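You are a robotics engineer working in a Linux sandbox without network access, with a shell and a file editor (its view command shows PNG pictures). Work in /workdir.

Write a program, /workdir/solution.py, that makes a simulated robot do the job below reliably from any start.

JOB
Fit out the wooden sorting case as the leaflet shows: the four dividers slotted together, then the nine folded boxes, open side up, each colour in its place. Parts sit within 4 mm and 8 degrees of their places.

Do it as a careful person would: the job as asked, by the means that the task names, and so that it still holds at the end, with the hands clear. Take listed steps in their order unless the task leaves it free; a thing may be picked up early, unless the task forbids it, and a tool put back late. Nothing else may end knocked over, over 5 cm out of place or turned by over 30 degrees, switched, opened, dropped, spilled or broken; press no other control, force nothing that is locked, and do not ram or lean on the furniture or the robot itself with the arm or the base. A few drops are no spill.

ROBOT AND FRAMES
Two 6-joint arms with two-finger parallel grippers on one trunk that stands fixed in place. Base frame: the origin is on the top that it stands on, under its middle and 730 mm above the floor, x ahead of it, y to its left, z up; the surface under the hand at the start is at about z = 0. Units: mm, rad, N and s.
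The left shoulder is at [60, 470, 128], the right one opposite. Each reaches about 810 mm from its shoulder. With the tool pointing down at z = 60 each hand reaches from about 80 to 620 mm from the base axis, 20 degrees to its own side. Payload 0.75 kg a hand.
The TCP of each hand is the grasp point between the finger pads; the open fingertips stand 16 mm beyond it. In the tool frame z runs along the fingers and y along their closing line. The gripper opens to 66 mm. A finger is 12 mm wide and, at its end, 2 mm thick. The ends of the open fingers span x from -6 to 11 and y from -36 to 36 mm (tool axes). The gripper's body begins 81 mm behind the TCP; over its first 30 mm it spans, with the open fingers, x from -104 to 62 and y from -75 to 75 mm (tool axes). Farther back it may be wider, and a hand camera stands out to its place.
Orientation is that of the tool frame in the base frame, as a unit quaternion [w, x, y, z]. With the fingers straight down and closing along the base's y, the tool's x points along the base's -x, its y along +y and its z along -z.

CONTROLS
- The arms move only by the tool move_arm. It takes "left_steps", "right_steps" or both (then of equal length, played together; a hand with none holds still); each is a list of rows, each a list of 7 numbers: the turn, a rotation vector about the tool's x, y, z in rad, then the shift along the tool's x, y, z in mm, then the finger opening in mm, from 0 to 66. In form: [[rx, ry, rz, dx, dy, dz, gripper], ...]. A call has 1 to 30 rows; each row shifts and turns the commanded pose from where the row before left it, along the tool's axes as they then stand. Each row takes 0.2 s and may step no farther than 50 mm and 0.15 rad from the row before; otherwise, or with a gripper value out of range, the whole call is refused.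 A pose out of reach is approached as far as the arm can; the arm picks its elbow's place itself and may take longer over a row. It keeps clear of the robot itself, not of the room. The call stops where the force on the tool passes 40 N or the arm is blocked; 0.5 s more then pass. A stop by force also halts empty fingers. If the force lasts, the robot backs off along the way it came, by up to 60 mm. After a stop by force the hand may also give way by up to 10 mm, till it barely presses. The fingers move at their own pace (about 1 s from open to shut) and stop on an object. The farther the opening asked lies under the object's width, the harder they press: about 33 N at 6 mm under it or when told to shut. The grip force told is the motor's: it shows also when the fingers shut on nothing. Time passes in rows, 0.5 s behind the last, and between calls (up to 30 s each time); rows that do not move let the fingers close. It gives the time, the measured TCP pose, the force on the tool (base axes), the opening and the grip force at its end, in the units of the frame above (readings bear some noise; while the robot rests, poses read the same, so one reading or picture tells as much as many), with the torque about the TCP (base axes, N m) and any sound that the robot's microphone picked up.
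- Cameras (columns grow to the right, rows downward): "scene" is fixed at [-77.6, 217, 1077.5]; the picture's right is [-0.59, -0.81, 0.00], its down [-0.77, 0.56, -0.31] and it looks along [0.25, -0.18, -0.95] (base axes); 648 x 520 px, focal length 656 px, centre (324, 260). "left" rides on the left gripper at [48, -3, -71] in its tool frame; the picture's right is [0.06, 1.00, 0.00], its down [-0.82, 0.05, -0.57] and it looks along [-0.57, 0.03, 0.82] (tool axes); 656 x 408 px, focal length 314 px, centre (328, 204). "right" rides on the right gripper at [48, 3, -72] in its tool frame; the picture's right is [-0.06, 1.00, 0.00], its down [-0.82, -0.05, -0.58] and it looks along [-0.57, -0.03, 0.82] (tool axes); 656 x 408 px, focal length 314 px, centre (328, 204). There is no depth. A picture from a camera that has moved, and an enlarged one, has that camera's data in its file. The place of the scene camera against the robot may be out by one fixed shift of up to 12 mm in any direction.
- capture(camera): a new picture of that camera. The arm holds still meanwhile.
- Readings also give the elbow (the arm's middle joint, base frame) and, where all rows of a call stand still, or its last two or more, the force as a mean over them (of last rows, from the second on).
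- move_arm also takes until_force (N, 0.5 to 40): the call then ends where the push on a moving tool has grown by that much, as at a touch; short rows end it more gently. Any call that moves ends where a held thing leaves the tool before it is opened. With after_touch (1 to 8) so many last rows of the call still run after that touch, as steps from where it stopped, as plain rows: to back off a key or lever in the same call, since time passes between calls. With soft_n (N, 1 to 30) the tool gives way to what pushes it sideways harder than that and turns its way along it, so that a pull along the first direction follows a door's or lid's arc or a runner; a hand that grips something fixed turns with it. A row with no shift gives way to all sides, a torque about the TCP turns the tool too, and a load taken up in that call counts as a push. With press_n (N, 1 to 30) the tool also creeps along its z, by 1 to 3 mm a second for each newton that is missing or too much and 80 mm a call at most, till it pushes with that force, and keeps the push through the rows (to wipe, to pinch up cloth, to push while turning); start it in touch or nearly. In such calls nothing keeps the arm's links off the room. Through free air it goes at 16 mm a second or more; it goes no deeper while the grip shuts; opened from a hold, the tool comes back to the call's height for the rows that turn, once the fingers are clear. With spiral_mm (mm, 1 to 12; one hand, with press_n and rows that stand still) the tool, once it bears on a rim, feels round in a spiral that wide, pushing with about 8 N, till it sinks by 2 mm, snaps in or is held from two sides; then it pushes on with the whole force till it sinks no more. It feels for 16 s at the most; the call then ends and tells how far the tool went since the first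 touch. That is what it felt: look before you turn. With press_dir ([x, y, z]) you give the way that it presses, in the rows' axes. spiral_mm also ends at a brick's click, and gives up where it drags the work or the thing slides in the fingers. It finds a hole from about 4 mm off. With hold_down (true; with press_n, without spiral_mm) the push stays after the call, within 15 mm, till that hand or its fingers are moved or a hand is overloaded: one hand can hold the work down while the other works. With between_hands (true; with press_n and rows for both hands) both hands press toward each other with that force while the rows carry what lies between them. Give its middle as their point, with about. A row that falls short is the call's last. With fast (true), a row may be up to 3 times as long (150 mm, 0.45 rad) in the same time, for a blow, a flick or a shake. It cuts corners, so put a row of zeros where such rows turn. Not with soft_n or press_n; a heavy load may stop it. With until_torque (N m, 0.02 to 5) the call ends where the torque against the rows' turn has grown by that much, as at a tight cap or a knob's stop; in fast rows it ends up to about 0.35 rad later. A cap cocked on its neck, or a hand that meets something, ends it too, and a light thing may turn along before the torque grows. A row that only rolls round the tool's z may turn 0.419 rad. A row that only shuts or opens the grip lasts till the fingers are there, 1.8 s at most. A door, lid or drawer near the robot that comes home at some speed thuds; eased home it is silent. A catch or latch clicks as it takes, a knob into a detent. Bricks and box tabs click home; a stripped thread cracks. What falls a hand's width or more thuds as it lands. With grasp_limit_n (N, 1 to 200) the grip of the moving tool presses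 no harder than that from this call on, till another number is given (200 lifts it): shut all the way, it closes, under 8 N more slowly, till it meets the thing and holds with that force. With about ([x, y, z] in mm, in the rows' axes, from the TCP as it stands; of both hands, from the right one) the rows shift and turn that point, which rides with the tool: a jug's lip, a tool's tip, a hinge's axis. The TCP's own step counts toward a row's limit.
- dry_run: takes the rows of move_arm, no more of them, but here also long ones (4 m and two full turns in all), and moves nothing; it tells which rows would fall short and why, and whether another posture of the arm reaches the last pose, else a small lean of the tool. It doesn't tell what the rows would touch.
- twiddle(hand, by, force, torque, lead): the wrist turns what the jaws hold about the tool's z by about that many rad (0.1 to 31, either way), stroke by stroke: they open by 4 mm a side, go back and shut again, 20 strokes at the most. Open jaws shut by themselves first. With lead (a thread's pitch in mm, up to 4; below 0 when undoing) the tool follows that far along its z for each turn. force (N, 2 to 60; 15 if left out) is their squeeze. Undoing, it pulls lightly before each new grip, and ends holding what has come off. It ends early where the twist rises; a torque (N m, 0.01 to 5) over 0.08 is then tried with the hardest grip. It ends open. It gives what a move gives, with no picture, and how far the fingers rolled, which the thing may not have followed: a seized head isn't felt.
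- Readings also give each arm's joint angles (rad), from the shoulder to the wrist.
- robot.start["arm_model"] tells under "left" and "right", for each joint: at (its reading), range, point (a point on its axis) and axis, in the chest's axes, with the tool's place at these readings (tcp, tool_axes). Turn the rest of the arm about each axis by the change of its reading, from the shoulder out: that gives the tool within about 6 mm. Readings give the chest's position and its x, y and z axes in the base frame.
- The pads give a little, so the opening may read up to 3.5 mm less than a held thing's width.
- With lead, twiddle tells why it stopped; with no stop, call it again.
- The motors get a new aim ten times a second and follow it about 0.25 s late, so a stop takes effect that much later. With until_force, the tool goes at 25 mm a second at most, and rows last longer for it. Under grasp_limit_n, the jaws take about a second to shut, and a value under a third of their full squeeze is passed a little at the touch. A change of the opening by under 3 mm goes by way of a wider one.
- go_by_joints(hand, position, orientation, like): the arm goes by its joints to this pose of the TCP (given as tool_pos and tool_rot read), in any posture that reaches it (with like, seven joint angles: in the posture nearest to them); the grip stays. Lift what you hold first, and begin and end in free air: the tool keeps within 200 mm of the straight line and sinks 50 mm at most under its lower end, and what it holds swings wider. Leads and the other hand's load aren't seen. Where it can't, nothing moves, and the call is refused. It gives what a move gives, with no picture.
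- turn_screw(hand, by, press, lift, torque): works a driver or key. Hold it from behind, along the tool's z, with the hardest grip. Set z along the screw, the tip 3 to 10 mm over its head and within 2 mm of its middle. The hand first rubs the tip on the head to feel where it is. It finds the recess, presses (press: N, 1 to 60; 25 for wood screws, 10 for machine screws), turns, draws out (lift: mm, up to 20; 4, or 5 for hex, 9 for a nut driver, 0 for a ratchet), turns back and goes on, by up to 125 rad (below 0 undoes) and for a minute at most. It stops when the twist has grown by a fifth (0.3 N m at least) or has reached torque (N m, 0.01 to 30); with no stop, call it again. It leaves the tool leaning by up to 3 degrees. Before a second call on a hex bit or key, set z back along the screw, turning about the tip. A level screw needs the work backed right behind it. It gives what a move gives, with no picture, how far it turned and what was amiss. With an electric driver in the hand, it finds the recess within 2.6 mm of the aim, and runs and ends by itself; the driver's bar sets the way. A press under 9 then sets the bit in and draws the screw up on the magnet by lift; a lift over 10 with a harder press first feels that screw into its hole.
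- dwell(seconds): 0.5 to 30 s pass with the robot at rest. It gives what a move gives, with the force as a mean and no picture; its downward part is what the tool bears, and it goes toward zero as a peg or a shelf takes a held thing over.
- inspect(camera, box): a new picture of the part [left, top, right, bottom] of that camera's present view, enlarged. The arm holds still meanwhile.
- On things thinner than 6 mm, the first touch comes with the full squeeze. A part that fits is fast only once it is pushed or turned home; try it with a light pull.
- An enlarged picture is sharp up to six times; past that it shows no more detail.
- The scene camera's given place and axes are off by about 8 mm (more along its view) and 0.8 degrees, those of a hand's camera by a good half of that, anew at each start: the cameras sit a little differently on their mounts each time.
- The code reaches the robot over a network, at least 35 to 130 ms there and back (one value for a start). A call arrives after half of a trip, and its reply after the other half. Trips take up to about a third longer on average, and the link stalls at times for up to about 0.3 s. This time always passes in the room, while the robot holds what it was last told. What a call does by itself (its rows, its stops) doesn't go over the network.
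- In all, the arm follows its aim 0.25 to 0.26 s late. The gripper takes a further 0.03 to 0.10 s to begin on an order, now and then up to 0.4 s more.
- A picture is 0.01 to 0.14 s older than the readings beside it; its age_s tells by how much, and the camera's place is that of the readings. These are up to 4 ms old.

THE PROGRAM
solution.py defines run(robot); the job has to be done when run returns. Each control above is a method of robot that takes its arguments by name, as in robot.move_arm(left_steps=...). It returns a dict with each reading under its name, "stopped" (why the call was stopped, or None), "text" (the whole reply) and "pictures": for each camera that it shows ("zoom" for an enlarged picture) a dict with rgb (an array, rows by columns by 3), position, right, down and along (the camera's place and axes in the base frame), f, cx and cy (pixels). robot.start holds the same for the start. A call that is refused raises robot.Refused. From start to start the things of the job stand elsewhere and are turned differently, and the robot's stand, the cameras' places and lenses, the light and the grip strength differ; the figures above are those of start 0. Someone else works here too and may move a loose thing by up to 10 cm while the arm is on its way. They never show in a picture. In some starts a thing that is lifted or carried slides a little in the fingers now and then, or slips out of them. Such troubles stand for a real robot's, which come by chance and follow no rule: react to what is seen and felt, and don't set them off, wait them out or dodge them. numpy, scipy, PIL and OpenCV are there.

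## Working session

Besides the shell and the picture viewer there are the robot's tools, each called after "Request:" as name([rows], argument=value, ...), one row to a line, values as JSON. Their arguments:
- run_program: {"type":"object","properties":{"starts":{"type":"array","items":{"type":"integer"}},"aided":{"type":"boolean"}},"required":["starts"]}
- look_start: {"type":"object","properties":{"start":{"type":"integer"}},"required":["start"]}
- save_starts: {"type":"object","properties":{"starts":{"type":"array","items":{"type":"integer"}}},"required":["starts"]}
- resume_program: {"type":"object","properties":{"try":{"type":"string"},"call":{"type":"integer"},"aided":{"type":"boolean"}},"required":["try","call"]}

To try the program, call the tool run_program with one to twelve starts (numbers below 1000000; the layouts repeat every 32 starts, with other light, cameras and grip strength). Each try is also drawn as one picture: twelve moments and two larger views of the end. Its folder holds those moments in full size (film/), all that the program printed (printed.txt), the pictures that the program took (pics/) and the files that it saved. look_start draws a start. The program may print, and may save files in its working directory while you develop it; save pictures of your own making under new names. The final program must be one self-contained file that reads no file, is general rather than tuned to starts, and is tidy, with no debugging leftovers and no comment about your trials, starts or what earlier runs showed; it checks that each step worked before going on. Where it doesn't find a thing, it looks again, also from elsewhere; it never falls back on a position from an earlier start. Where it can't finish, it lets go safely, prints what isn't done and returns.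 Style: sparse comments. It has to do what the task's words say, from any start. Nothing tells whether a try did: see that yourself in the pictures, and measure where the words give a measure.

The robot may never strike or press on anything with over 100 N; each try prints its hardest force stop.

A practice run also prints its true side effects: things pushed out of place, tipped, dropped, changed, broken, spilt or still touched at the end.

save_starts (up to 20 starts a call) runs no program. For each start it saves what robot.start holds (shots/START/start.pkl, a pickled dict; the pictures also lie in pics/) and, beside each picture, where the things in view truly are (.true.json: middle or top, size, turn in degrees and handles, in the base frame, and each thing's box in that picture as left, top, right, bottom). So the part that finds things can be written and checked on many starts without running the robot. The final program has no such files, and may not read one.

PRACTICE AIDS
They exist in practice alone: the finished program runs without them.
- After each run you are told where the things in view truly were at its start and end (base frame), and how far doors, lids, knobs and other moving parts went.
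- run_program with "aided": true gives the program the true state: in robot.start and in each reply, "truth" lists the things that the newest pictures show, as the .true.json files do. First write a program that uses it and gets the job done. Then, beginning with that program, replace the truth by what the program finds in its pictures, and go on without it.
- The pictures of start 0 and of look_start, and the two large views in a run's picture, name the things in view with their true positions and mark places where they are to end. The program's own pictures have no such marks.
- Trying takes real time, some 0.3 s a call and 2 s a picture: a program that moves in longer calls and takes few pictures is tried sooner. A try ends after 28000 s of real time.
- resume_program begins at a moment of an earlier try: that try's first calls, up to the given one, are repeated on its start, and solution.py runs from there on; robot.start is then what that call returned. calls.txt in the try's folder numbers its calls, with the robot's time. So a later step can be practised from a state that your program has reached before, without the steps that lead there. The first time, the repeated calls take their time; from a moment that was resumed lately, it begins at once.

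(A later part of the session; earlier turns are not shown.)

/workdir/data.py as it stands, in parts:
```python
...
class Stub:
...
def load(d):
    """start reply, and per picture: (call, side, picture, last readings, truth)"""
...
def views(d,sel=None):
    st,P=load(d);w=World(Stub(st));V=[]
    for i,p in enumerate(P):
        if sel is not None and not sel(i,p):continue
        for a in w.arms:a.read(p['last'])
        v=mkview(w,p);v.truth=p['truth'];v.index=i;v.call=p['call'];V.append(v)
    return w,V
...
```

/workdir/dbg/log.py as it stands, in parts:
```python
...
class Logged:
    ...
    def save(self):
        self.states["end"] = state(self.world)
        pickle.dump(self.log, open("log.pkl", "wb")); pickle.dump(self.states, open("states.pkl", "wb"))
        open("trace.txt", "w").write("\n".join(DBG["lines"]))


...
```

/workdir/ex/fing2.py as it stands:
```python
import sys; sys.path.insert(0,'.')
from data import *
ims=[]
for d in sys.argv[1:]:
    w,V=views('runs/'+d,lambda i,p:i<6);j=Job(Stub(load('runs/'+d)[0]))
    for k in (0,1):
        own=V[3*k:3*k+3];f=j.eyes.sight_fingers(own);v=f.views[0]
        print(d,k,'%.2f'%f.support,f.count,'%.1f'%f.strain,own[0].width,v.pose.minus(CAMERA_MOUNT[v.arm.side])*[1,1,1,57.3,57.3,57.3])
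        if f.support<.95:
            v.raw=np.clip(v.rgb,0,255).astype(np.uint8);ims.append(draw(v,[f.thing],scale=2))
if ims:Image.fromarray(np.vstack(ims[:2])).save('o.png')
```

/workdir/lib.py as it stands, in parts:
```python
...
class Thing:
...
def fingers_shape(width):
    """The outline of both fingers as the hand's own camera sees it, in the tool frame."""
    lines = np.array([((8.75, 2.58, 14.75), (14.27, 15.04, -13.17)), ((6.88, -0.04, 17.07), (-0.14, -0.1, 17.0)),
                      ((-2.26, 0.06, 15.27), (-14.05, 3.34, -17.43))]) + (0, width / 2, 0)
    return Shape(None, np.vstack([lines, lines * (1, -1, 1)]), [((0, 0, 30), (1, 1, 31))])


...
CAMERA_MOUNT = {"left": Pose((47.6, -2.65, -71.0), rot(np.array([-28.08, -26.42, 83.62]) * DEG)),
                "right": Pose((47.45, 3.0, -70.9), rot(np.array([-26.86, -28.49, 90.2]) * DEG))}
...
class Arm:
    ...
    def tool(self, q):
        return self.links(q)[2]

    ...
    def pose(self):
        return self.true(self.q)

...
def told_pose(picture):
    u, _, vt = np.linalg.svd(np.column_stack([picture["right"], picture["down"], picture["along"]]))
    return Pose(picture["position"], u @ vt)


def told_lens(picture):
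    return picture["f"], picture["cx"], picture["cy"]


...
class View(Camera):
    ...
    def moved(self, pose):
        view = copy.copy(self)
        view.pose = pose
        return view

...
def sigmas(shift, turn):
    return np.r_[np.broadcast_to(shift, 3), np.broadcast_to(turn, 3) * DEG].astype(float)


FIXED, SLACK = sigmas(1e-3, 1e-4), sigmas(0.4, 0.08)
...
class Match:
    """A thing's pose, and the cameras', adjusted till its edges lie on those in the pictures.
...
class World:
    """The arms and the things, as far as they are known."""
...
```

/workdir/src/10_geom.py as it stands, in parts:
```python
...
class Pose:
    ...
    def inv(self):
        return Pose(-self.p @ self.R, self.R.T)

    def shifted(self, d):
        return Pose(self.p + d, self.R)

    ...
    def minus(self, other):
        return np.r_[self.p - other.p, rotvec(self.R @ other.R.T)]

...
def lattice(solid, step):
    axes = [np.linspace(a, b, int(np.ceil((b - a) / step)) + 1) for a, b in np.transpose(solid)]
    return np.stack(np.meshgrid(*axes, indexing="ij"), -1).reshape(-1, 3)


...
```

```bash
cd /workdir && cat src/90_job.py; cat dbg/log.py
```

```text
# ---------------------------------------------------------------- the job

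def offsets(part, target):
    """Where the two ends of a part's bottom are, against where they would be at a target."""
    ends = part.shape.bounds[0] * np.array([(1, 0, 1), (-1, 0, 1)])
    return target.inv() @ part.pose @ ends - ends


class Job:
    def __init__(self, robot):
        self.world = World(robot)
        self.pilot = Pilot(self.world)
        self.eyes = Eyes(self.world, self.pilot)
        self.hands = Hands(self.world, self.pilot, self.eyes)

    def places(self, part):
        """The poses at which a part may end, in the case's frame: x to the right, y to the far side."""
        if part.kind == "box":
            row, column = divmod(self.world.boxes.index(part), 3)
            return [level(2 * GROOVE_AT * (column - 1), 2 * GROOVE_AT * (1 - row), CASE_FLOOR + BOX_HIGH / 2,
                          k * np.pi / 2) for k in range(4)]
        turn = Pose() if part.shape.colour == "dark" else QUARTER
        slots = [turn @ level(0, side * GROOVE_AT, CASE_FLOOR + STRIP_HIGH / 2, k * np.pi)
                 for side in (-1, 1) for k in range(2)]
        taken = [seat for other, seat in self.world.seats.items() if other is not part]
        return [slot for slot in slots if all(norm(slot.p - seat.p) > 10 for seat in taken)]

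    def targets(self, part):
        return [self.world.case.pose @ place for place in self.places(part)]

    def nearest_target(self, part):
        return min(self.targets(part), key=lambda target: norm(target.p - part.pose.p))

    def is_home(self, part):
        """Tells whether a part, as last measured, sits in its place, and notes it there if so."""
        world = self.world
        measured = world.case.pose.inv() @ part.pose
        for place in self.places(part):
            off = measured.minus(place)
            if norm(off[:2]) < 5 and abs(off[2]) < 5 and norm(off[3:]) < (8 if part.kind == "box" else 6) * DEG:
                if part.kind == "box":
                    world.seat(part, place.shifted(np.r_[np.clip(off[:2], -2, 2), 0]))
                    return True
                if np.all(np.abs(offsets(part, world.case.pose @ place)) < (2, 1.5, 2.5)):
                    world.seat(part, place)
                    return True
        world.seat(part, None)
        return False

    # ------------------------------------------------------------ planning

    def spots(self, part):
        """Poses on free, level ground near both arms, the best first."""
        world, ranked = self.world, []
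        half = part.shape.bounds[1]
        centres = lattice(((100, -240, 0), (500, 240, 0)), 20)
        for yaw in (0,) if part.kind == "box" else np.arange(4) * np.pi / 4:
            footprint = lattice(((-half[0] - 6, -half[1] - 6, 0), (half[0] + 6, half[1] + 6, 0)), 14) @ rot_z(yaw).T
            points = centres[:, None] + footprint
            ground = world.ground(points)
            room = np.min([thing.gaps(points.reshape(-1, 3) + UP * z) for thing in world.obstacles([part])
                           for z in (3, MAT_TOP + 3)], 0).reshape(len(centres), -1).min(1)
            far = np.max([norm((centres - arm.shoulder)[:, :2]) for arm in world.arms], 0)
            free = (room > 4) & (np.ptp(ground, axis=1) == 0) & (np.abs(world.case.pose.inv() @ centres)[:, :2].max(1) > 100)
            ranked += [(far[k] / 40 - min(room[k], 35) / 12, level(*centres[k, :2], ground[k, 0] + half[2], yaw))
                       for k in np.nonzero(free)[0]]
        chosen = []
        for _, spot in sorted(ranked, key=lambda entry: entry[0]):
            if all(norm(spot.p - other.p) > 45 for other in chosen):
                chosen.append(spot)
                yield spot

    def stopovers(self, part):
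        """Ways to stand a part on a spot from which it can go into the case, each with the cost of going on."""
        turns = 4 if part.kind == "box" else 2
        for spot in itertools.islice(self.spots(part), 12):
            onward = self.hands.plan(part, spot, self.targets(part))
            if onward:
                yield [spot @ level(0, 0, 0, 2 * np.pi * k / turns) for k in range(turns)], onward.cost

    def on_its_side(self, part):
        return [spot.raised((BOX_WIDE - BOX_HIGH) / 2) @ Pose(R=rot_z(a) @ rot_x(np.pi / 2) @ rot_z(b))
                for spot in itertools.islice(self.spots(part), 8)
                for a, b in itertools.product(np.arange(4) * np.pi / 2, repeat=2)]

    def route(self, part):
        """How to take a part: straight to its place, or to a stopover if that is easier."""
        plan = functools.partial(self.hands.plan, part, part.pose)
        if part.kind == "divider" and not is_upright(part.pose):
            plans = [plan([None])]
        else:
            plans = [plan(self.targets(part))] if is_upright(part.pose) else [None]
            if not plans[0] or plans[0].cost > 5:
                for poses, onward in self.stopovers(part):
                    first = plan(poses)
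                    plans += [first._replace(cost=first.cost + onward + 2)] if first else []
                    if len(plans) > 3:
                        break
            if not any(plans) and part.kind == "box":
                plans = [plan(self.on_its_side(part))]
        if not any(plans):
            raise Trouble(f"no hand can get at the {part.name}")
        return cheapest(plans)

    def easiest(self, arm, targets):
        """The index of the target that the held part gets to most easily, with the cost."""
        costs = [self.hands.place_cost(arm, arm.held, arm.hold, arm.span, target) +
                 0.1 * norm(rotvec(target.R @ arm.held.pose.R.T)) for target in targets]
        return int(np.argmin(costs)), min(costs)

    # ------------------------------------------------------------ putting parts in

    def deliver(self, arm):
        """Takes the held part one stage nearer to its place."""
        part = arm.held
        if part.kind == "divider" and arm.hold.R[2, 2] > -0.7:
            return self.hands.hand_over(arm)
        best, cost = self.easiest(arm, self.targets(part))
        if cost == np.inf:
            return self.set_aside(arm)
        (self.drop_in if part.kind == "box" else self.slot_in)(arm, self.places(part)[best])

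    def set_aside(self, arm):
        part = arm.held
        choices = itertools.chain((poses for poses, _ in self.stopovers(part)),
                                  (self.on_its_side(part) for _ in range(part.kind == "box")))
        for poses in choices:
            best, cost = self.easiest(arm, poses)
            if cost < 4:
                return self.hands.set_down(arm, poses[best])
        raise Trouble(f"there is no room to put down the {part.name}")

    def case_stays(self, view, arm):
        """Measures the case in a view, else has an arm look for it; tells whether it is about where it was."""
        case, before = self.world.case, self.world.case.pose
        if not self.eyes.track_case(view):
            self.eyes.locate(case, arm)
        return is_near(case.pose, before, 10, 4)

    def drop_in(self, arm, place):
        """Lowers a box into its cell, guided by the hand's own camera."""
        world, pilot, eyes, hands, box = self.world, self.pilot, self.eyes, self.hands, arm.held
        hands.carry(arm, (world.case.pose @ place).raised(55))
        view = eyes.look(arm)
        hands.check_hold(arm, [view])
        if not self.case_stays(view, world.other(arm)):
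            return
        for _ in range(4):
            above = (world.case.pose @ place).raised(BOX_HIGH + 6)
            pilot.settle(arm, above @ arm.hold.inv(), (1, 1, 3), 8)
            hands.check_grip(arm)
            view = eyes.look(arm)
            hands.check_hold(arm, [view])
            eyes.track_case(view)
            if np.abs(offsets(box, world.case.pose @ place)[:, :2]).max() < 2:
                break
        tool = world.case.pose @ place @ arm.hold.inv()
        pilot.slide(arm, tool.raised(2.5))
        if arm.pose.p[2] > tool.p[2] + 9:
            raise Trouble(f"the {box.name} does not go into its cell")
        hands.release(arm, 5)
        eyes.open_wide(arm)
        view = eyes.look(arm)
        eyes.track_case(view)
        if not (eyes.perch(box, world.case.pose @ place, [view]) and self.is_home(box)):
            raise Trouble(f"the {box.name} is not seen to sit in its cell")

    def watch_slot(self, holder, target, earlier=None):
        """Brings the free hand's camera to where it sees both ends of a slot: from the side, or across an earlier view."""
        world, eyes, watcher = self.world, self.eyes, self.world.other(holder)
        ends = np.vstack([target @ lattice(((x - 10, -5, 8), (x + 10, 5, 27)), 10) for x in (-90, 90)])
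        down = (target.raised(19) @ holder.hold.inv()) @ holder.pose.inv()
        blockers = [t.at(down @ t.pose) for t in holder.limbs() + holder.fingers()] + world.fixtures

        def angle(camera):
            _, y, z = target.inv() @ camera.p
            return np.arctan2(z, y)

        def cost(q):
            across = np.sin(angle(watcher.true(q) @ watcher.mount) - (angle(earlier.pose) if earlier else np.pi / 2))
            return 0.3 * effort(q, watcher.q) - (5 if earlier else 2.5) * abs(across)

        eyes.open_wide(watcher)
        self.pilot.travel(watcher, eyes.vantage(watcher, ends, (250, 320, 390), (25, 35, 45, 56, 68), cost, blockers, enough=1), 25)

    def watch(self, holder):
        """Enlarged views of the case, placed by it: the free hand's and, if it shows there, the scene camera's."""
        view, other = (self.eyes.align(self.eyes.close_up(owner)) for owner in (self.world.other(holder), self.world.scene))
        if not view:
            raise Trouble("the case has moved")
        return [view, other] if other else [view]

    def slot_in(self, arm, place):
        """Lines a divider up over its grooves, as seen from three sides, and lets it slide in."""
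        world, pilot, hands, strip, watcher = self.world, self.pilot, self.hands, arm.held, self.world.other(arm)

        def measure(views):
            hands.check_grip(arm)
            if not hands.check_hold(arm, views):
                raise Trouble(f"the {strip.name} does not show in the {arm.side} hand")

        hands.carry(arm, (world.case.pose @ place).raised(55))
        self.watch_slot(arm, world.case.pose @ place)
        if not self.case_stays(self.eyes.look(watcher), watcher):
            return
        measure(self.watch(arm))
        target = world.case.pose @ place
        if hands.place_cost(arm, strip, arm.hold, arm.span, target) == np.inf:
            return
        pilot.settle(arm, target.raised(27) @ arm.hold.inv(), (2, 2, 3))
        first, then = self.watch(arm)[0], arm.pose
        self.watch_slot(arm, target, first)
        for tolerance, tries in [((1.5, 1.5, 3), 3)] + 5 * [((0.4, 0.45, 2), 20)]:
            measure([first.moved(arm.pose @ then.inv() @ first.pose), *self.watch(arm)])
            if np.all(np.abs(offsets(strip, target.raised(19))) < (0.5, 0.55, 2.3)):
                break
            pilot.settle(arm, target.raised(19) @ arm.hold.inv(), tolerance, tries)
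        self.let_slide(arm, target)

    def let_slide(self, arm, target):
        """Loosens the fingers so that they guide the divider down; if it stays up, takes it again."""
        hands, strip, arm.held = self.hands, arm.held, None
        for opening in (5.5, 11):
            arm.set_grip(opening)
            if not self.eyes.perch(strip, target, self.watch(arm)):
                raise Trouble(f"the {strip.name} does not show over its grooves")
            if self.is_home(strip):
                hands.release(arm, 5)
                return self.look_over([strip])
            heights = offsets(strip, target)[:, 2]
            if heights.min() > 13:
                break
        else:
            self.pilot.slide(arm, target.raised(heights.mean() + 1) @ arm.hold.inv(), 4)
        hands.shut(arm, strip, STRIP_THICK)
        hands.withdraw(arm)
        raise Trouble(f"the {strip.name} did not slide in")

    # ------------------------------------------------------------ the whole of it

    def recover(self, part):
        """Frees the hands after a step went wrong."""
        world, hands = self.world, self.hands
        for arm in world.arms:
            if arm.held and not hands.grips(arm):
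                part.pose, arm.held = Pose(part.pose.p * (1, 1, 0) + UP * 22, part.pose.R), None
        for arm in world.arms:
            if arm.busy and not arm.held:
                hands.release(arm, 8)
            elif arm.held and arm.pose.p[2] < 110:
                hands.withdraw(arm)
        if not any(arm.held for arm in world.arms):
            world.strays.add(part)

    def look_over(self, parts):
        """Checks, from several sides if need be, that parts sit in the case; those not even on it become strays."""
        world, eyes = self.world, self.eyes
        for arm in world.arms:
            self.pilot.park(arm)
        pictures = [eyes.close_up(world.scene)]
        while parts and len(pictures) < 4:
            world.strays.update(parts)
            pictures.append(eyes.close_up(eyes.locate(world.case, slopes=(58, 44)).owner))
            views = [view for view in map(eyes.align, pictures) if view]
            parts = [part for part in parts
                     if not (views and eyes.perch(part, self.nearest_target(part), views) and self.is_home(part))]
        for part in parts:
            world.seat(part, None)

    def seek(self, part):
        """Looks for a part: at its place first if it was last near there."""
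        if part.pose and norm(self.nearest_target(part).p - part.pose.p) < 30:
            self.look_over([part])
        if part in self.world.strays or not part.pose:
            self.eyes.locate(part)
            self.is_home(part)

    def fit(self, part):
        """Works on a part till it sits in its place; tells whether it does."""
        world, failures, in_a_row = self.world, 0, 0
        for _ in range(40):
            holder = next((arm for arm in world.arms if arm.held), None)
            try:
                if holder:
                    (self.set_aside if in_a_row % 3 == 2 else self.deliver)(holder)
                elif not part.pose or part in world.strays:
                    self.seek(part)
                else:
                    self.hands.pick(part, self.route)
                in_a_row = 0
            except Trouble as trouble:
                print(f"Trying again: {trouble}.")
                failures, in_a_row = failures + 1, in_a_row + 1
                self.recover(part)
            if part in world.seats or failures > 11:
                break
        return part in world.seats

    def work(self):
        world = self.world
        if not any(self.eyes.get_bearings() for _ in range(3)):
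            raise Trouble("the case cannot be measured")
        world.case.pose = min(world.case.pose, world.case.pose @ QUARTER @ QUARTER, key=lambda pose: pose.R[1, 0])
        for _ in range(3):
            for part in world.parts:
                if part not in world.seats and not self.fit(part):
                    raise Trouble(f"the {part.name} could not be put in")
            self.look_over(world.boxes)
            if len(world.seats) == len(world.parts):
                return

    def finish(self):
        """Lets go of whatever is held and takes the hands out of the way."""
        for arm in self.world.arms:
            with contextlib.suppress(Trouble):
                if arm.held:
                    self.set_aside(arm)
            with contextlib.suppress(Trouble):
                if arm.held:
                    self.pilot.slide(arm, arm.pose.raised(MAT_TOP + 2 - arm.held.corners()[:, 2].min()))
            if arm.busy:
                self.hands.release(arm, 10)
        for arm in self.world.arms:
            with contextlib.suppress(Trouble):
                self.pilot.park(arm)


def run(robot):
    job = Job(robot)
    try:
        job.work()
    except Trouble as trouble:
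        print(f"Giving up: {trouble}.")
    job.finish()
    missing = [part.name for part in job.world.parts if part not in job.world.seats]
    print("Not in place: " + ", ".join(missing) + "." if missing else "All parts are in place.")


import pickle, time, traceback, builtins
np.set_printoptions(precision=1, suppress=True, linewidth=200)
DBG = {}


def state(w):
    P = lambda p: p and (p.p, p.R)
    T = [w.case, w.mat, w.leaflet] + w.parts
    return dict(scene=(P(w.scene.pose), w.scene.gains), walls=[(b.shape.bounds, P(b.pose)) for b in w.walls], poses=[P(t.pose) for t in T], seats={T.index(k): P(v) for k, v in w.seats.items()}, bumps=[b.pose.p for b in w.bumps],
                arms=[dict(base=P(a.base), offsets=a.offsets, mount=P(a.mount), doubt=a.doubt, gains=a.gains, q=a.q, width=a.width,
                           held=a.held and T.index(a.held), hold=P(a.hold), busy=a.busy, span=getattr(a, "span", 0)) for a in w.arms])


class Logged:
    def __init__(self, robot):
        self._r = robot; self.Refused = robot.Refused; self.start = robot.start; self.log = [("start", {}, self.slim(robot.start))]
        self.time = 0; self.states = {}; self.pics = 0; self.world = None

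    def slim(self, r):
        d = {k: v for k, v in r.items() if k not in ("pictures", "text")}
        d["pictures"] = {k: {a: b for a, b in v.items() if a != "rgb"} for k, v in r.get("pictures", {}).items()}
        return d

    def __getattr__(self, name):
        def call(**kw):
            if self.world and name in ("capture", "inspect"):
                self.states[self.pics] = state(self.world); self.pics += 1
            try:
                r = getattr(self._r, name)(**kw)
            except self.Refused as e:
                self.log.append((name, kw, str(e))); note("REFUSED", e); raise
            self.log.append((name, kw, self.slim(r))); self.time = r.get("time", self.time)
            if r.get("stopped"): note("STOPPED", r["stopped"][:150])
            return r
        return call

    def save(self):
        self.states["end"] = state(self.world)
        pickle.dump(self.log, open("log.pkl", "wb")); pickle.dump(self.states, open("states.pkl", "wb"))
        open("trace.txt", "w").write("\n".join(DBG["lines"]))


def note(*a):
    r = DBG["robot"]
    DBG["lines"].append("%6.1f c%d p%d cpu%d " % (r.time, len(r.log) - 1, r.pics - 1, time.process_time()) + " ".join(str(x).replace("\n", "") for x in a))


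def brief(x):
    if isinstance(x, Thing): return x.name
    if isinstance(x, Arm): return x.side
    if isinstance(x, Pose): return "(%.1f %.1f %.1f y%.1f t%.0f)" % (*x.p, x.yaw / DEG, np.arccos(np.clip(x.R[2, 2], -1, 1)) / DEG)
    if isinstance(x, Plan): return "plan %.1f %s g%.1f open%d %s" % (x.cost, x.arm.side, x.grasp.cost, x.grasp.opening, brief(x.target))
    if isinstance(x, (bool, np.bool_, int, float, np.ndarray)): return str(x)
    return "-" if x is None else "."


def traced(cls, name, before=False, extra=None):
    f = getattr(cls, name)
    def g(self, *a, **k):
        if before: note(">", name, *map(brief, a))
        try:
            r = f(self, *a, **k)
        except Trouble as e:
            note("!", name, e); DBG["robot"].states["t%d" % len(DBG["robot"].log)] = state(DBG["robot"].world); raise
        if not before: note(name, *map(brief, a), "->", brief(r), extra(self, *a) if extra else "")
        return r
    setattr(cls, name, g)


for c, n in ((Hands, "pick"), (Hands, "hand_over"), (Hands, "set_down"), (Job, "slot_in"), (Job, "drop_in"), (Job, "recover"), (Eyes, "locate"), (Job, "look_over"), (Job, "seek"), (Job, "fit")):
    traced(c, n, True)
traced(Eyes, "get_bearings", extra=lambda s: [t.name for t in s.world.parts if not t.pose])
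_bel = believable


def believable(m, *a):
    DBG["last"] = "s%.2f n%d" % (m.support, m.count); return _bel(m, *a)


_lik = Eyes.likeliest


def lik(s, ms, *a):
    b = _lik(s, ms, *a); m = b or max(ms, key=lambda m: m.merit, default=None)
    DBG["last"] = m and "s%.2f n%d" % (m.support, m.count); return b


Eyes.likeliest = lik
_sc = Eyes.sight_case


def sc(s, v, *a):
    m = _sc(s, v, *a); note("case", v.owner.side, m and "%s s%.2f n%d" % (brief(shown_pose(m, v)), m.support, m.count)); return m


Eyes.sight_case = sc
traced(Eyes, "track", extra=lambda s, t, v: "%s %s" % (brief(t.pose), DBG["last"]))
traced(Eyes, "find", extra=lambda s, t, v: brief(t.pose))
traced(Job, "watch_slot", extra=lambda s, h, t, *e: t.inv() @ (s.world.other(h).pose @ s.world.other(h).mount).p); traced(Job, "route"); traced(Eyes, "perch", extra=lambda s, t, g, v: (DBG.get("last"), offsets(t, g)))
traced(Job, "is_home", extra=lambda s, t: brief(s.world.case.pose.inv() @ t.pose))
traced(Hands, "shut", extra=lambda s, a, *r: "w%.1f %s" % (a.width, brief(a.hold)))
traced(Hands, "check_hold", extra=lambda s, a, v: "%s in case %s %d views %s" % (brief(a.hold), brief(s.world.case.pose.inv() @ a.held.pose), len(v), DBG.get("last")))
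traced(Pilot, "settle", extra=lambda s, a, p, *r: a.pose @ FINGERTIP - p @ FINGERTIP)
traced(Pilot, "slide", extra=lambda s, a, p, *r: a.pose @ FINGERTIP - p @ FINGERTIP)
_run, _init = run, World.__init__


def init(self, robot):
    _init(self, robot); robot.world = self


World.__init__ = init


def run(robot):
    robot = Logged(robot); DBG.update(robot=robot, lines=[])
    try:
        _run(robot)
    except Exception:
        print(traceback.format_exc()[-900:])
    print("time", robot.time, "cpu", int(time.process_time()))
    robot.save()
```

```bash
cd /workdir && sed -i 's/v.arm.side/v.owner.side/' ex/fing2.py && python ex/fing2.py 017_start10 017_start29 017_start2 017_start4
```

```text
017_start10 0 0.97 146 1.1 66.0 [-0.27 -0.07 -1.28  0.13 -0.36 -0.18]
017_start10 1 0.82 146 14.7 66.0 [ 0.03 -4.02  1.34 -0.57  0.17 -1.41]
017_start29 0 0.98 146 1.0 66.0 [-8.08 -1.21  6.79 -0.15  0.19 -0.29]
017_start29 1 0.82 146 27.7 66.0 [ 5.07 -5.92  2.94 -0.68  0.16 -1.98]
017_start2 0 0.99 146 2.6 65.9 [ 4.45 -1.38  1.63 -0.16 -0.57 -0.23]
017_start2 1 0.99 146 1.0 65.9 [-0.73  0.13 -0.57  0.18 -0.21  0.29]
017_start4 0 0.97 146 1.0 65.9 [ 0.73 -1.23 -0.53  0.09 -0.37 -0.09]
017_start4 1 0.99 146 1.0 65.9 [-5.4  -5.26  0.89  0.04 -0.27  0.25]
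```

View /workdir/o.png

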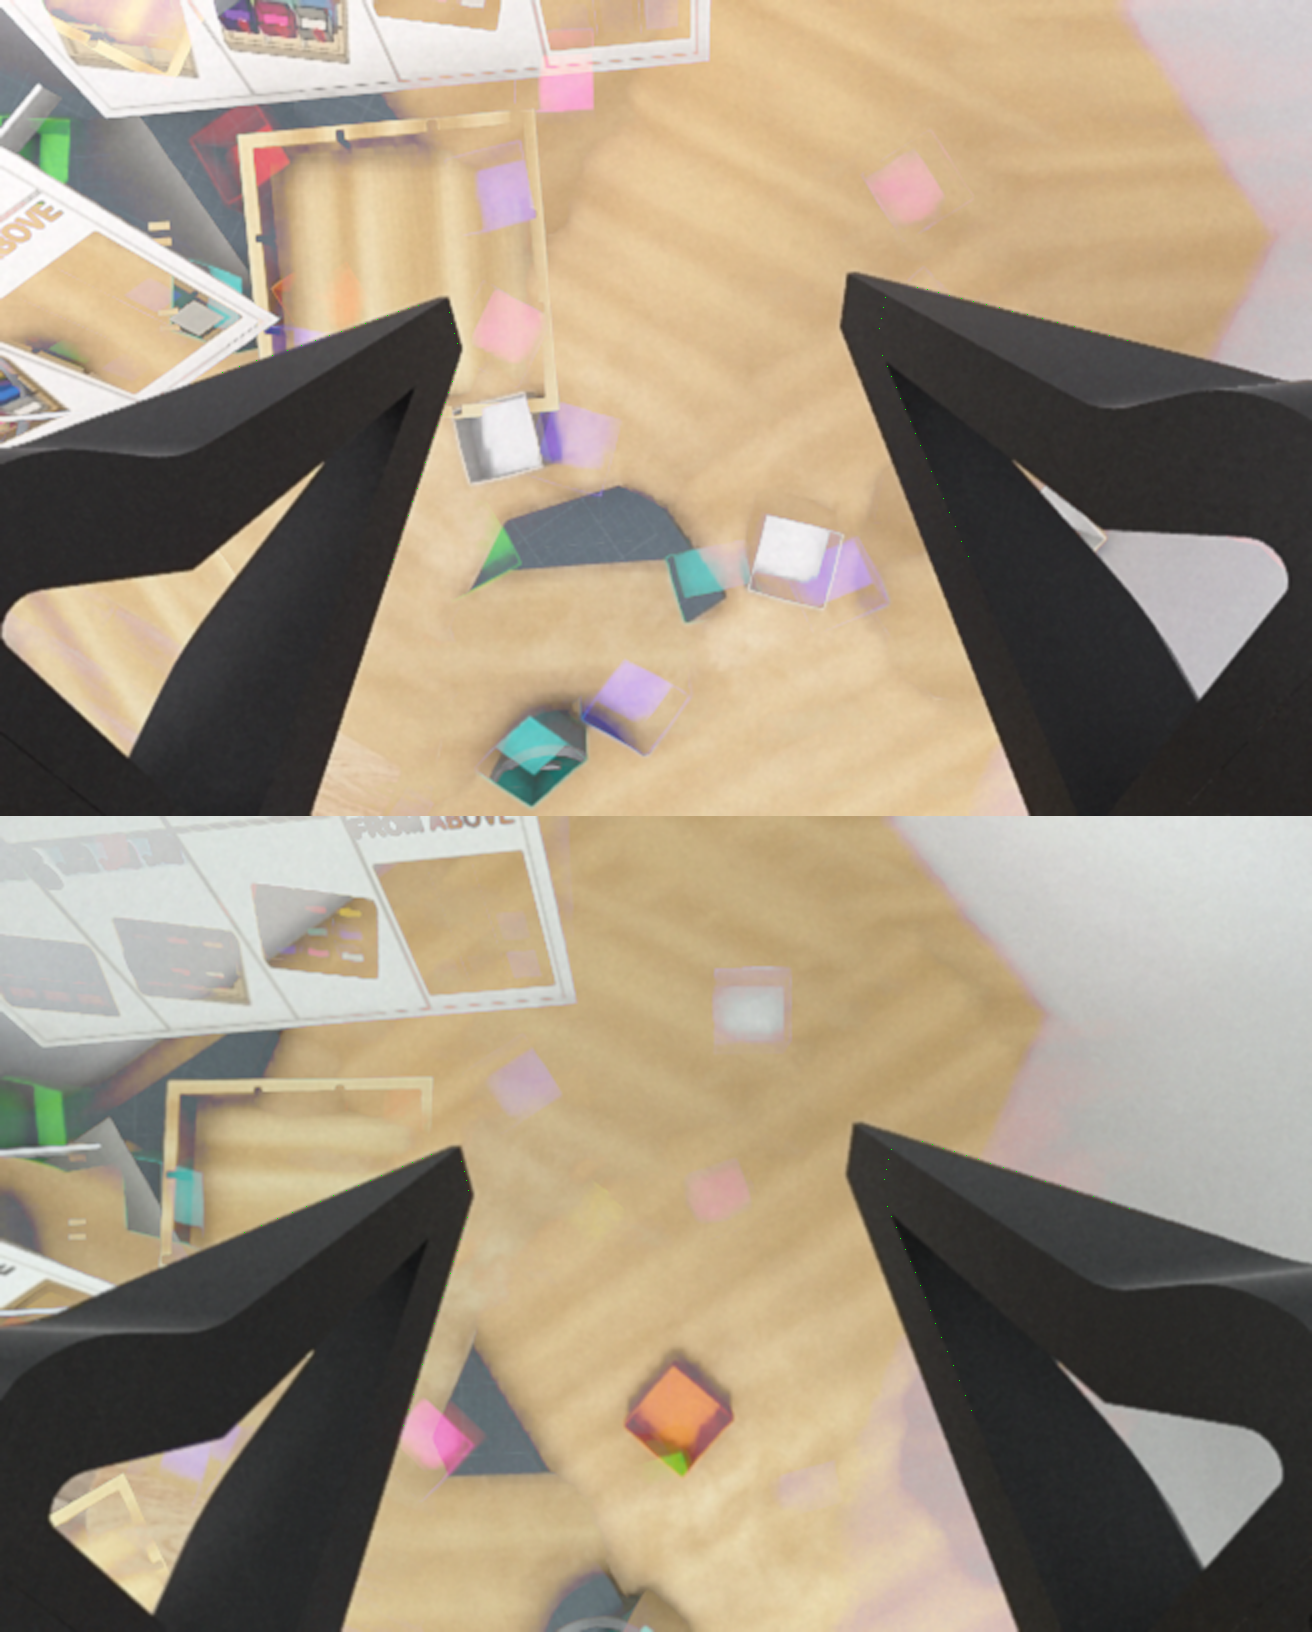

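```bash
cd /workdir && cat > /tmp/t1.py <<'E'
import sys; sys.path.insert(0,'.')
from data import *
for s in range(32):
    st=pickle.load(open(f'shots/{s}/start.pkl','rb'))
    w=World(Stub(st));o=[]
    for a in w.arms:
        p=st['pictures'][a.side]
        m=a.tool(a.q).inv()@told_pose(p)
        o.append('%s %s'%(np.array(told_lens(p)),m.minus(CAMERA_MOUNT[a.side])*[1,1,1,57.3,57.3,57.3]))
    print(s,*o)
E
python /tmp/t1.py | awk 'NR%3==0 || NR==11'
cat > /tmp/t2.py <<'E'
import sys; sys.path.insert(0,'.')
from data import *
for d in sys.argv[1:]:
    w,V=views('runs/'+d,lambda i,p:i<6)
    own=V[3:6]
    view = own[0].moved(CAMERA_MOUNT['right'])
    view.rgb, view.free = np.max([v.rgb for v in own], 0), np.ones_like(view.free)
    fingers = Thing("fingers", fingers_shape(view.width), Pose())
    ms=[Match(fingers, [view.moved(view.pose.shifted(shift))], FIXED, sigmas(6, 0.4), edges=(14, 8, 4, 2, 1.5)) for shift in lattice(((-16, -16, -16), (16, 16, 16)), 4)]
    ms.sort(key=lambda m:-m.merit)
    for m in ms[:3]:print(d,m.support,m.strain,m.views[0].pose.minus(CAMERA_MOUNT['right'])*[1,1,1,57.3,57.3,57.3])
E
time python /tmp/t2.py 017_start10 017_start29
```

```text
2 [313.9 328.  204. ] [-0.04 -0.51  0.15  0.04 -0.05  0.02] [313.9 328.  204. ] [-0.22 -0.38  0.12  0.06 -0.09  0.09]
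5 [313.9 328.  204. ] [-0.23 -0.1  -0.03  0.03 -0.07 -0.04] [313.9 328.  204. ] [-0.21  0.08 -0.06 -0.05 -0.06  0.06]
8 [313.9 328.  204. ] [ 0.02 -0.22  0.03 -0.08  0.05  0.02] [313.9 328.  204. ] [ 0.1  -0.19  0.25 -0.1   0.01  0.14]
10 [313.9 328.  204. ] [-0.25 -0.29  0.32  0.08 -0.04 -0.04] [313.9 328.  204. ] [-0.33 -0.28  0.14  0.12 -0.08  0.07]
11 [313.9 328.  204. ] [ 0.01 -0.27 -0.06  0.06 -0.13 -0.01] [313.9 328.  204. ] [ 0.12 -0.17 -0.01  0.13 -0.17  0.02]
14 [313.9 328.  204. ] [-0.11 -0.01 -0.    0.05  0.06 -0.06] [313.9 328.  204. ] [-0.08 -0.06  0.64  0.05  0.05  0.06]
17 [313.9 328.  204. ] [-0.21 -0.3   0.05  0.03 -0.15 -0.08] [313.9 328.  204. ] [-0.33 -0.55 -0.01  0.06 -0.12  0.03]
20 [313.9 328.  204. ] [-0.02 -0.44  0.33 -0.04 -0.04 -0.03] [313.9 328.  204. ] [-0.29  0.19  0.29  0.02  0.    0.01]
23 [313.9 328.  204. ] [-0.01  0.01  0.41  0.05 -0.07 -0.02] [313.9 328.  204. ] [-0.1   0.07  0.06  0.12 -0.09 -0.02]
26 [313.9 328.  204. ] [ 0.03 -0.27  0.11  0.07 -0.06  0.  ] [313.9 328.  204. ] [ 0.39  0.19 -0.09  0.11 -0.02  0.1 ]
29 [313.9 328.  204. ] [-0.15 -0.22 -0.27  0.    0.01 -0.01] [313.9 328.  204. ] [-0.45  0.03  0.43 -0.    0.01  0.11]
017_start10 0.8182296758067867 15.822416028938173 [ 0.03 -4.01  1.34 -0.56  0.17 -1.41]
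017_start10 0.8176720105837355 14.715844987340722 [ 0.03 -4.02  1.34 -0.57  0.17 -1.41]
017_start10 0.8176368647497714 14.791003620074767 [ 0.03 -4.01  1.34 -0.56  0.17 -1.41]
017_start29 0.818898745277458 30.95355475337097 [ 5.07 -5.93  2.94 -0.68  0.17 -1.98]
017_start29 0.8188367111824832 30.050671003574486 [ 5.07 -5.94  2.95 -0.69  0.16 -1.98]
017_start29 0.8188325308383219 28.501488486534615 [ 5.07 -5.94  2.95 -0.69  0.16 -1.98]
real	0m7.977s
user	0m8.130s
sys	0m0.052s
```

```bash
cd /workdir && cat > /tmp/t2.py <<'E'
import sys; sys.path.insert(0,'.')
from data import *
ims=[]
for d in sys.argv[1:]:
    w,V=views('runs/'+d,lambda i,p:i<6)
    own=V[3:6]
    view = own[0].moved(CAMERA_MOUNT['right'])
    view.rgb, view.free = np.max([v.rgb for v in own], 0), np.ones_like(view.free)
    for W in (58,60,62,64,66):
        fingers = Thing("fingers", fingers_shape(W), Pose())
        ms=[Match(fingers, [view.moved(view.pose.shifted(shift))], FIXED, sigmas(6, 0.4), edges=(14, 8, 4, 2, 1.5)) for shift in lattice(((-8, -8, -8), (8, 8, 8)), 4)]
        ms.sort(key=lambda m:-m.merit)
        for m in ms[:1]:print(d,W,'%.2f %.1f'%(m.support,m.strain),m.views[0].pose.minus(CAMERA_MOUNT['right'])*[1,1,1,57.3,57.3,57.3])
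    ims.append(np.hstack([own[0].raw,own[2].raw]))
Image.fromarray(np.vstack(ims)).save('o.png')
E
time python /tmp/t2.py 017_start10 017_start29 017_start2
```

```text
017_start10 58 0.90 1.8 [-2.71  1.04  5.76  0.07  0.18  0.26]
017_start10 60 0.91 1.0 [-1.22  1.18  2.17  0.07  0.18  0.26]
017_start10 62 0.91 3.2 [ 0.28  1.31 -1.47  0.06  0.18  0.25]
017_start10 64 0.96 2.3 [ 1.79  1.47 -5.08  0.06  0.18  0.25]
017_start10 66 0.82 15.8 [ 0.03 -4.01  1.34 -0.56  0.17 -1.41]
017_start29 58 0.90 1.6 [1.92 0.15 7.28 0.14 0.2  0.25]
017_start29 60 0.90 1.5 [3.58 0.22 3.77 0.12 0.2  0.24]
017_start29 62 0.90 0.7 [5.26 0.33 0.2  0.11 0.2  0.23]
017_start29 64 0.94 0.9 [ 6.93  0.45 -3.34  0.11  0.2   0.24]
017_start29 66 0.82 31.0 [ 5.07 -5.93  2.94 -0.68  0.17 -1.98]
017_start2 58 0.90 9.8 [-6.1  -0.27 12.63  0.18 -0.23  0.29]
017_start2 60 0.90 2.3 [-4.74 -0.16  9.3   0.18 -0.23  0.29]
017_start2 62 0.90 2.5 [-3.37 -0.07  5.91  0.18 -0.22  0.29]
017_start2 64 0.94 1.6 [-2.01  0.02  2.52  0.17 -0.21  0.28]
017_start2 66 0.99 3.1 [-0.66  0.15 -0.72  0.19 -0.21  0.29]
real	0m12.433s
user	0m12.550s
sys	0m0.064s
```

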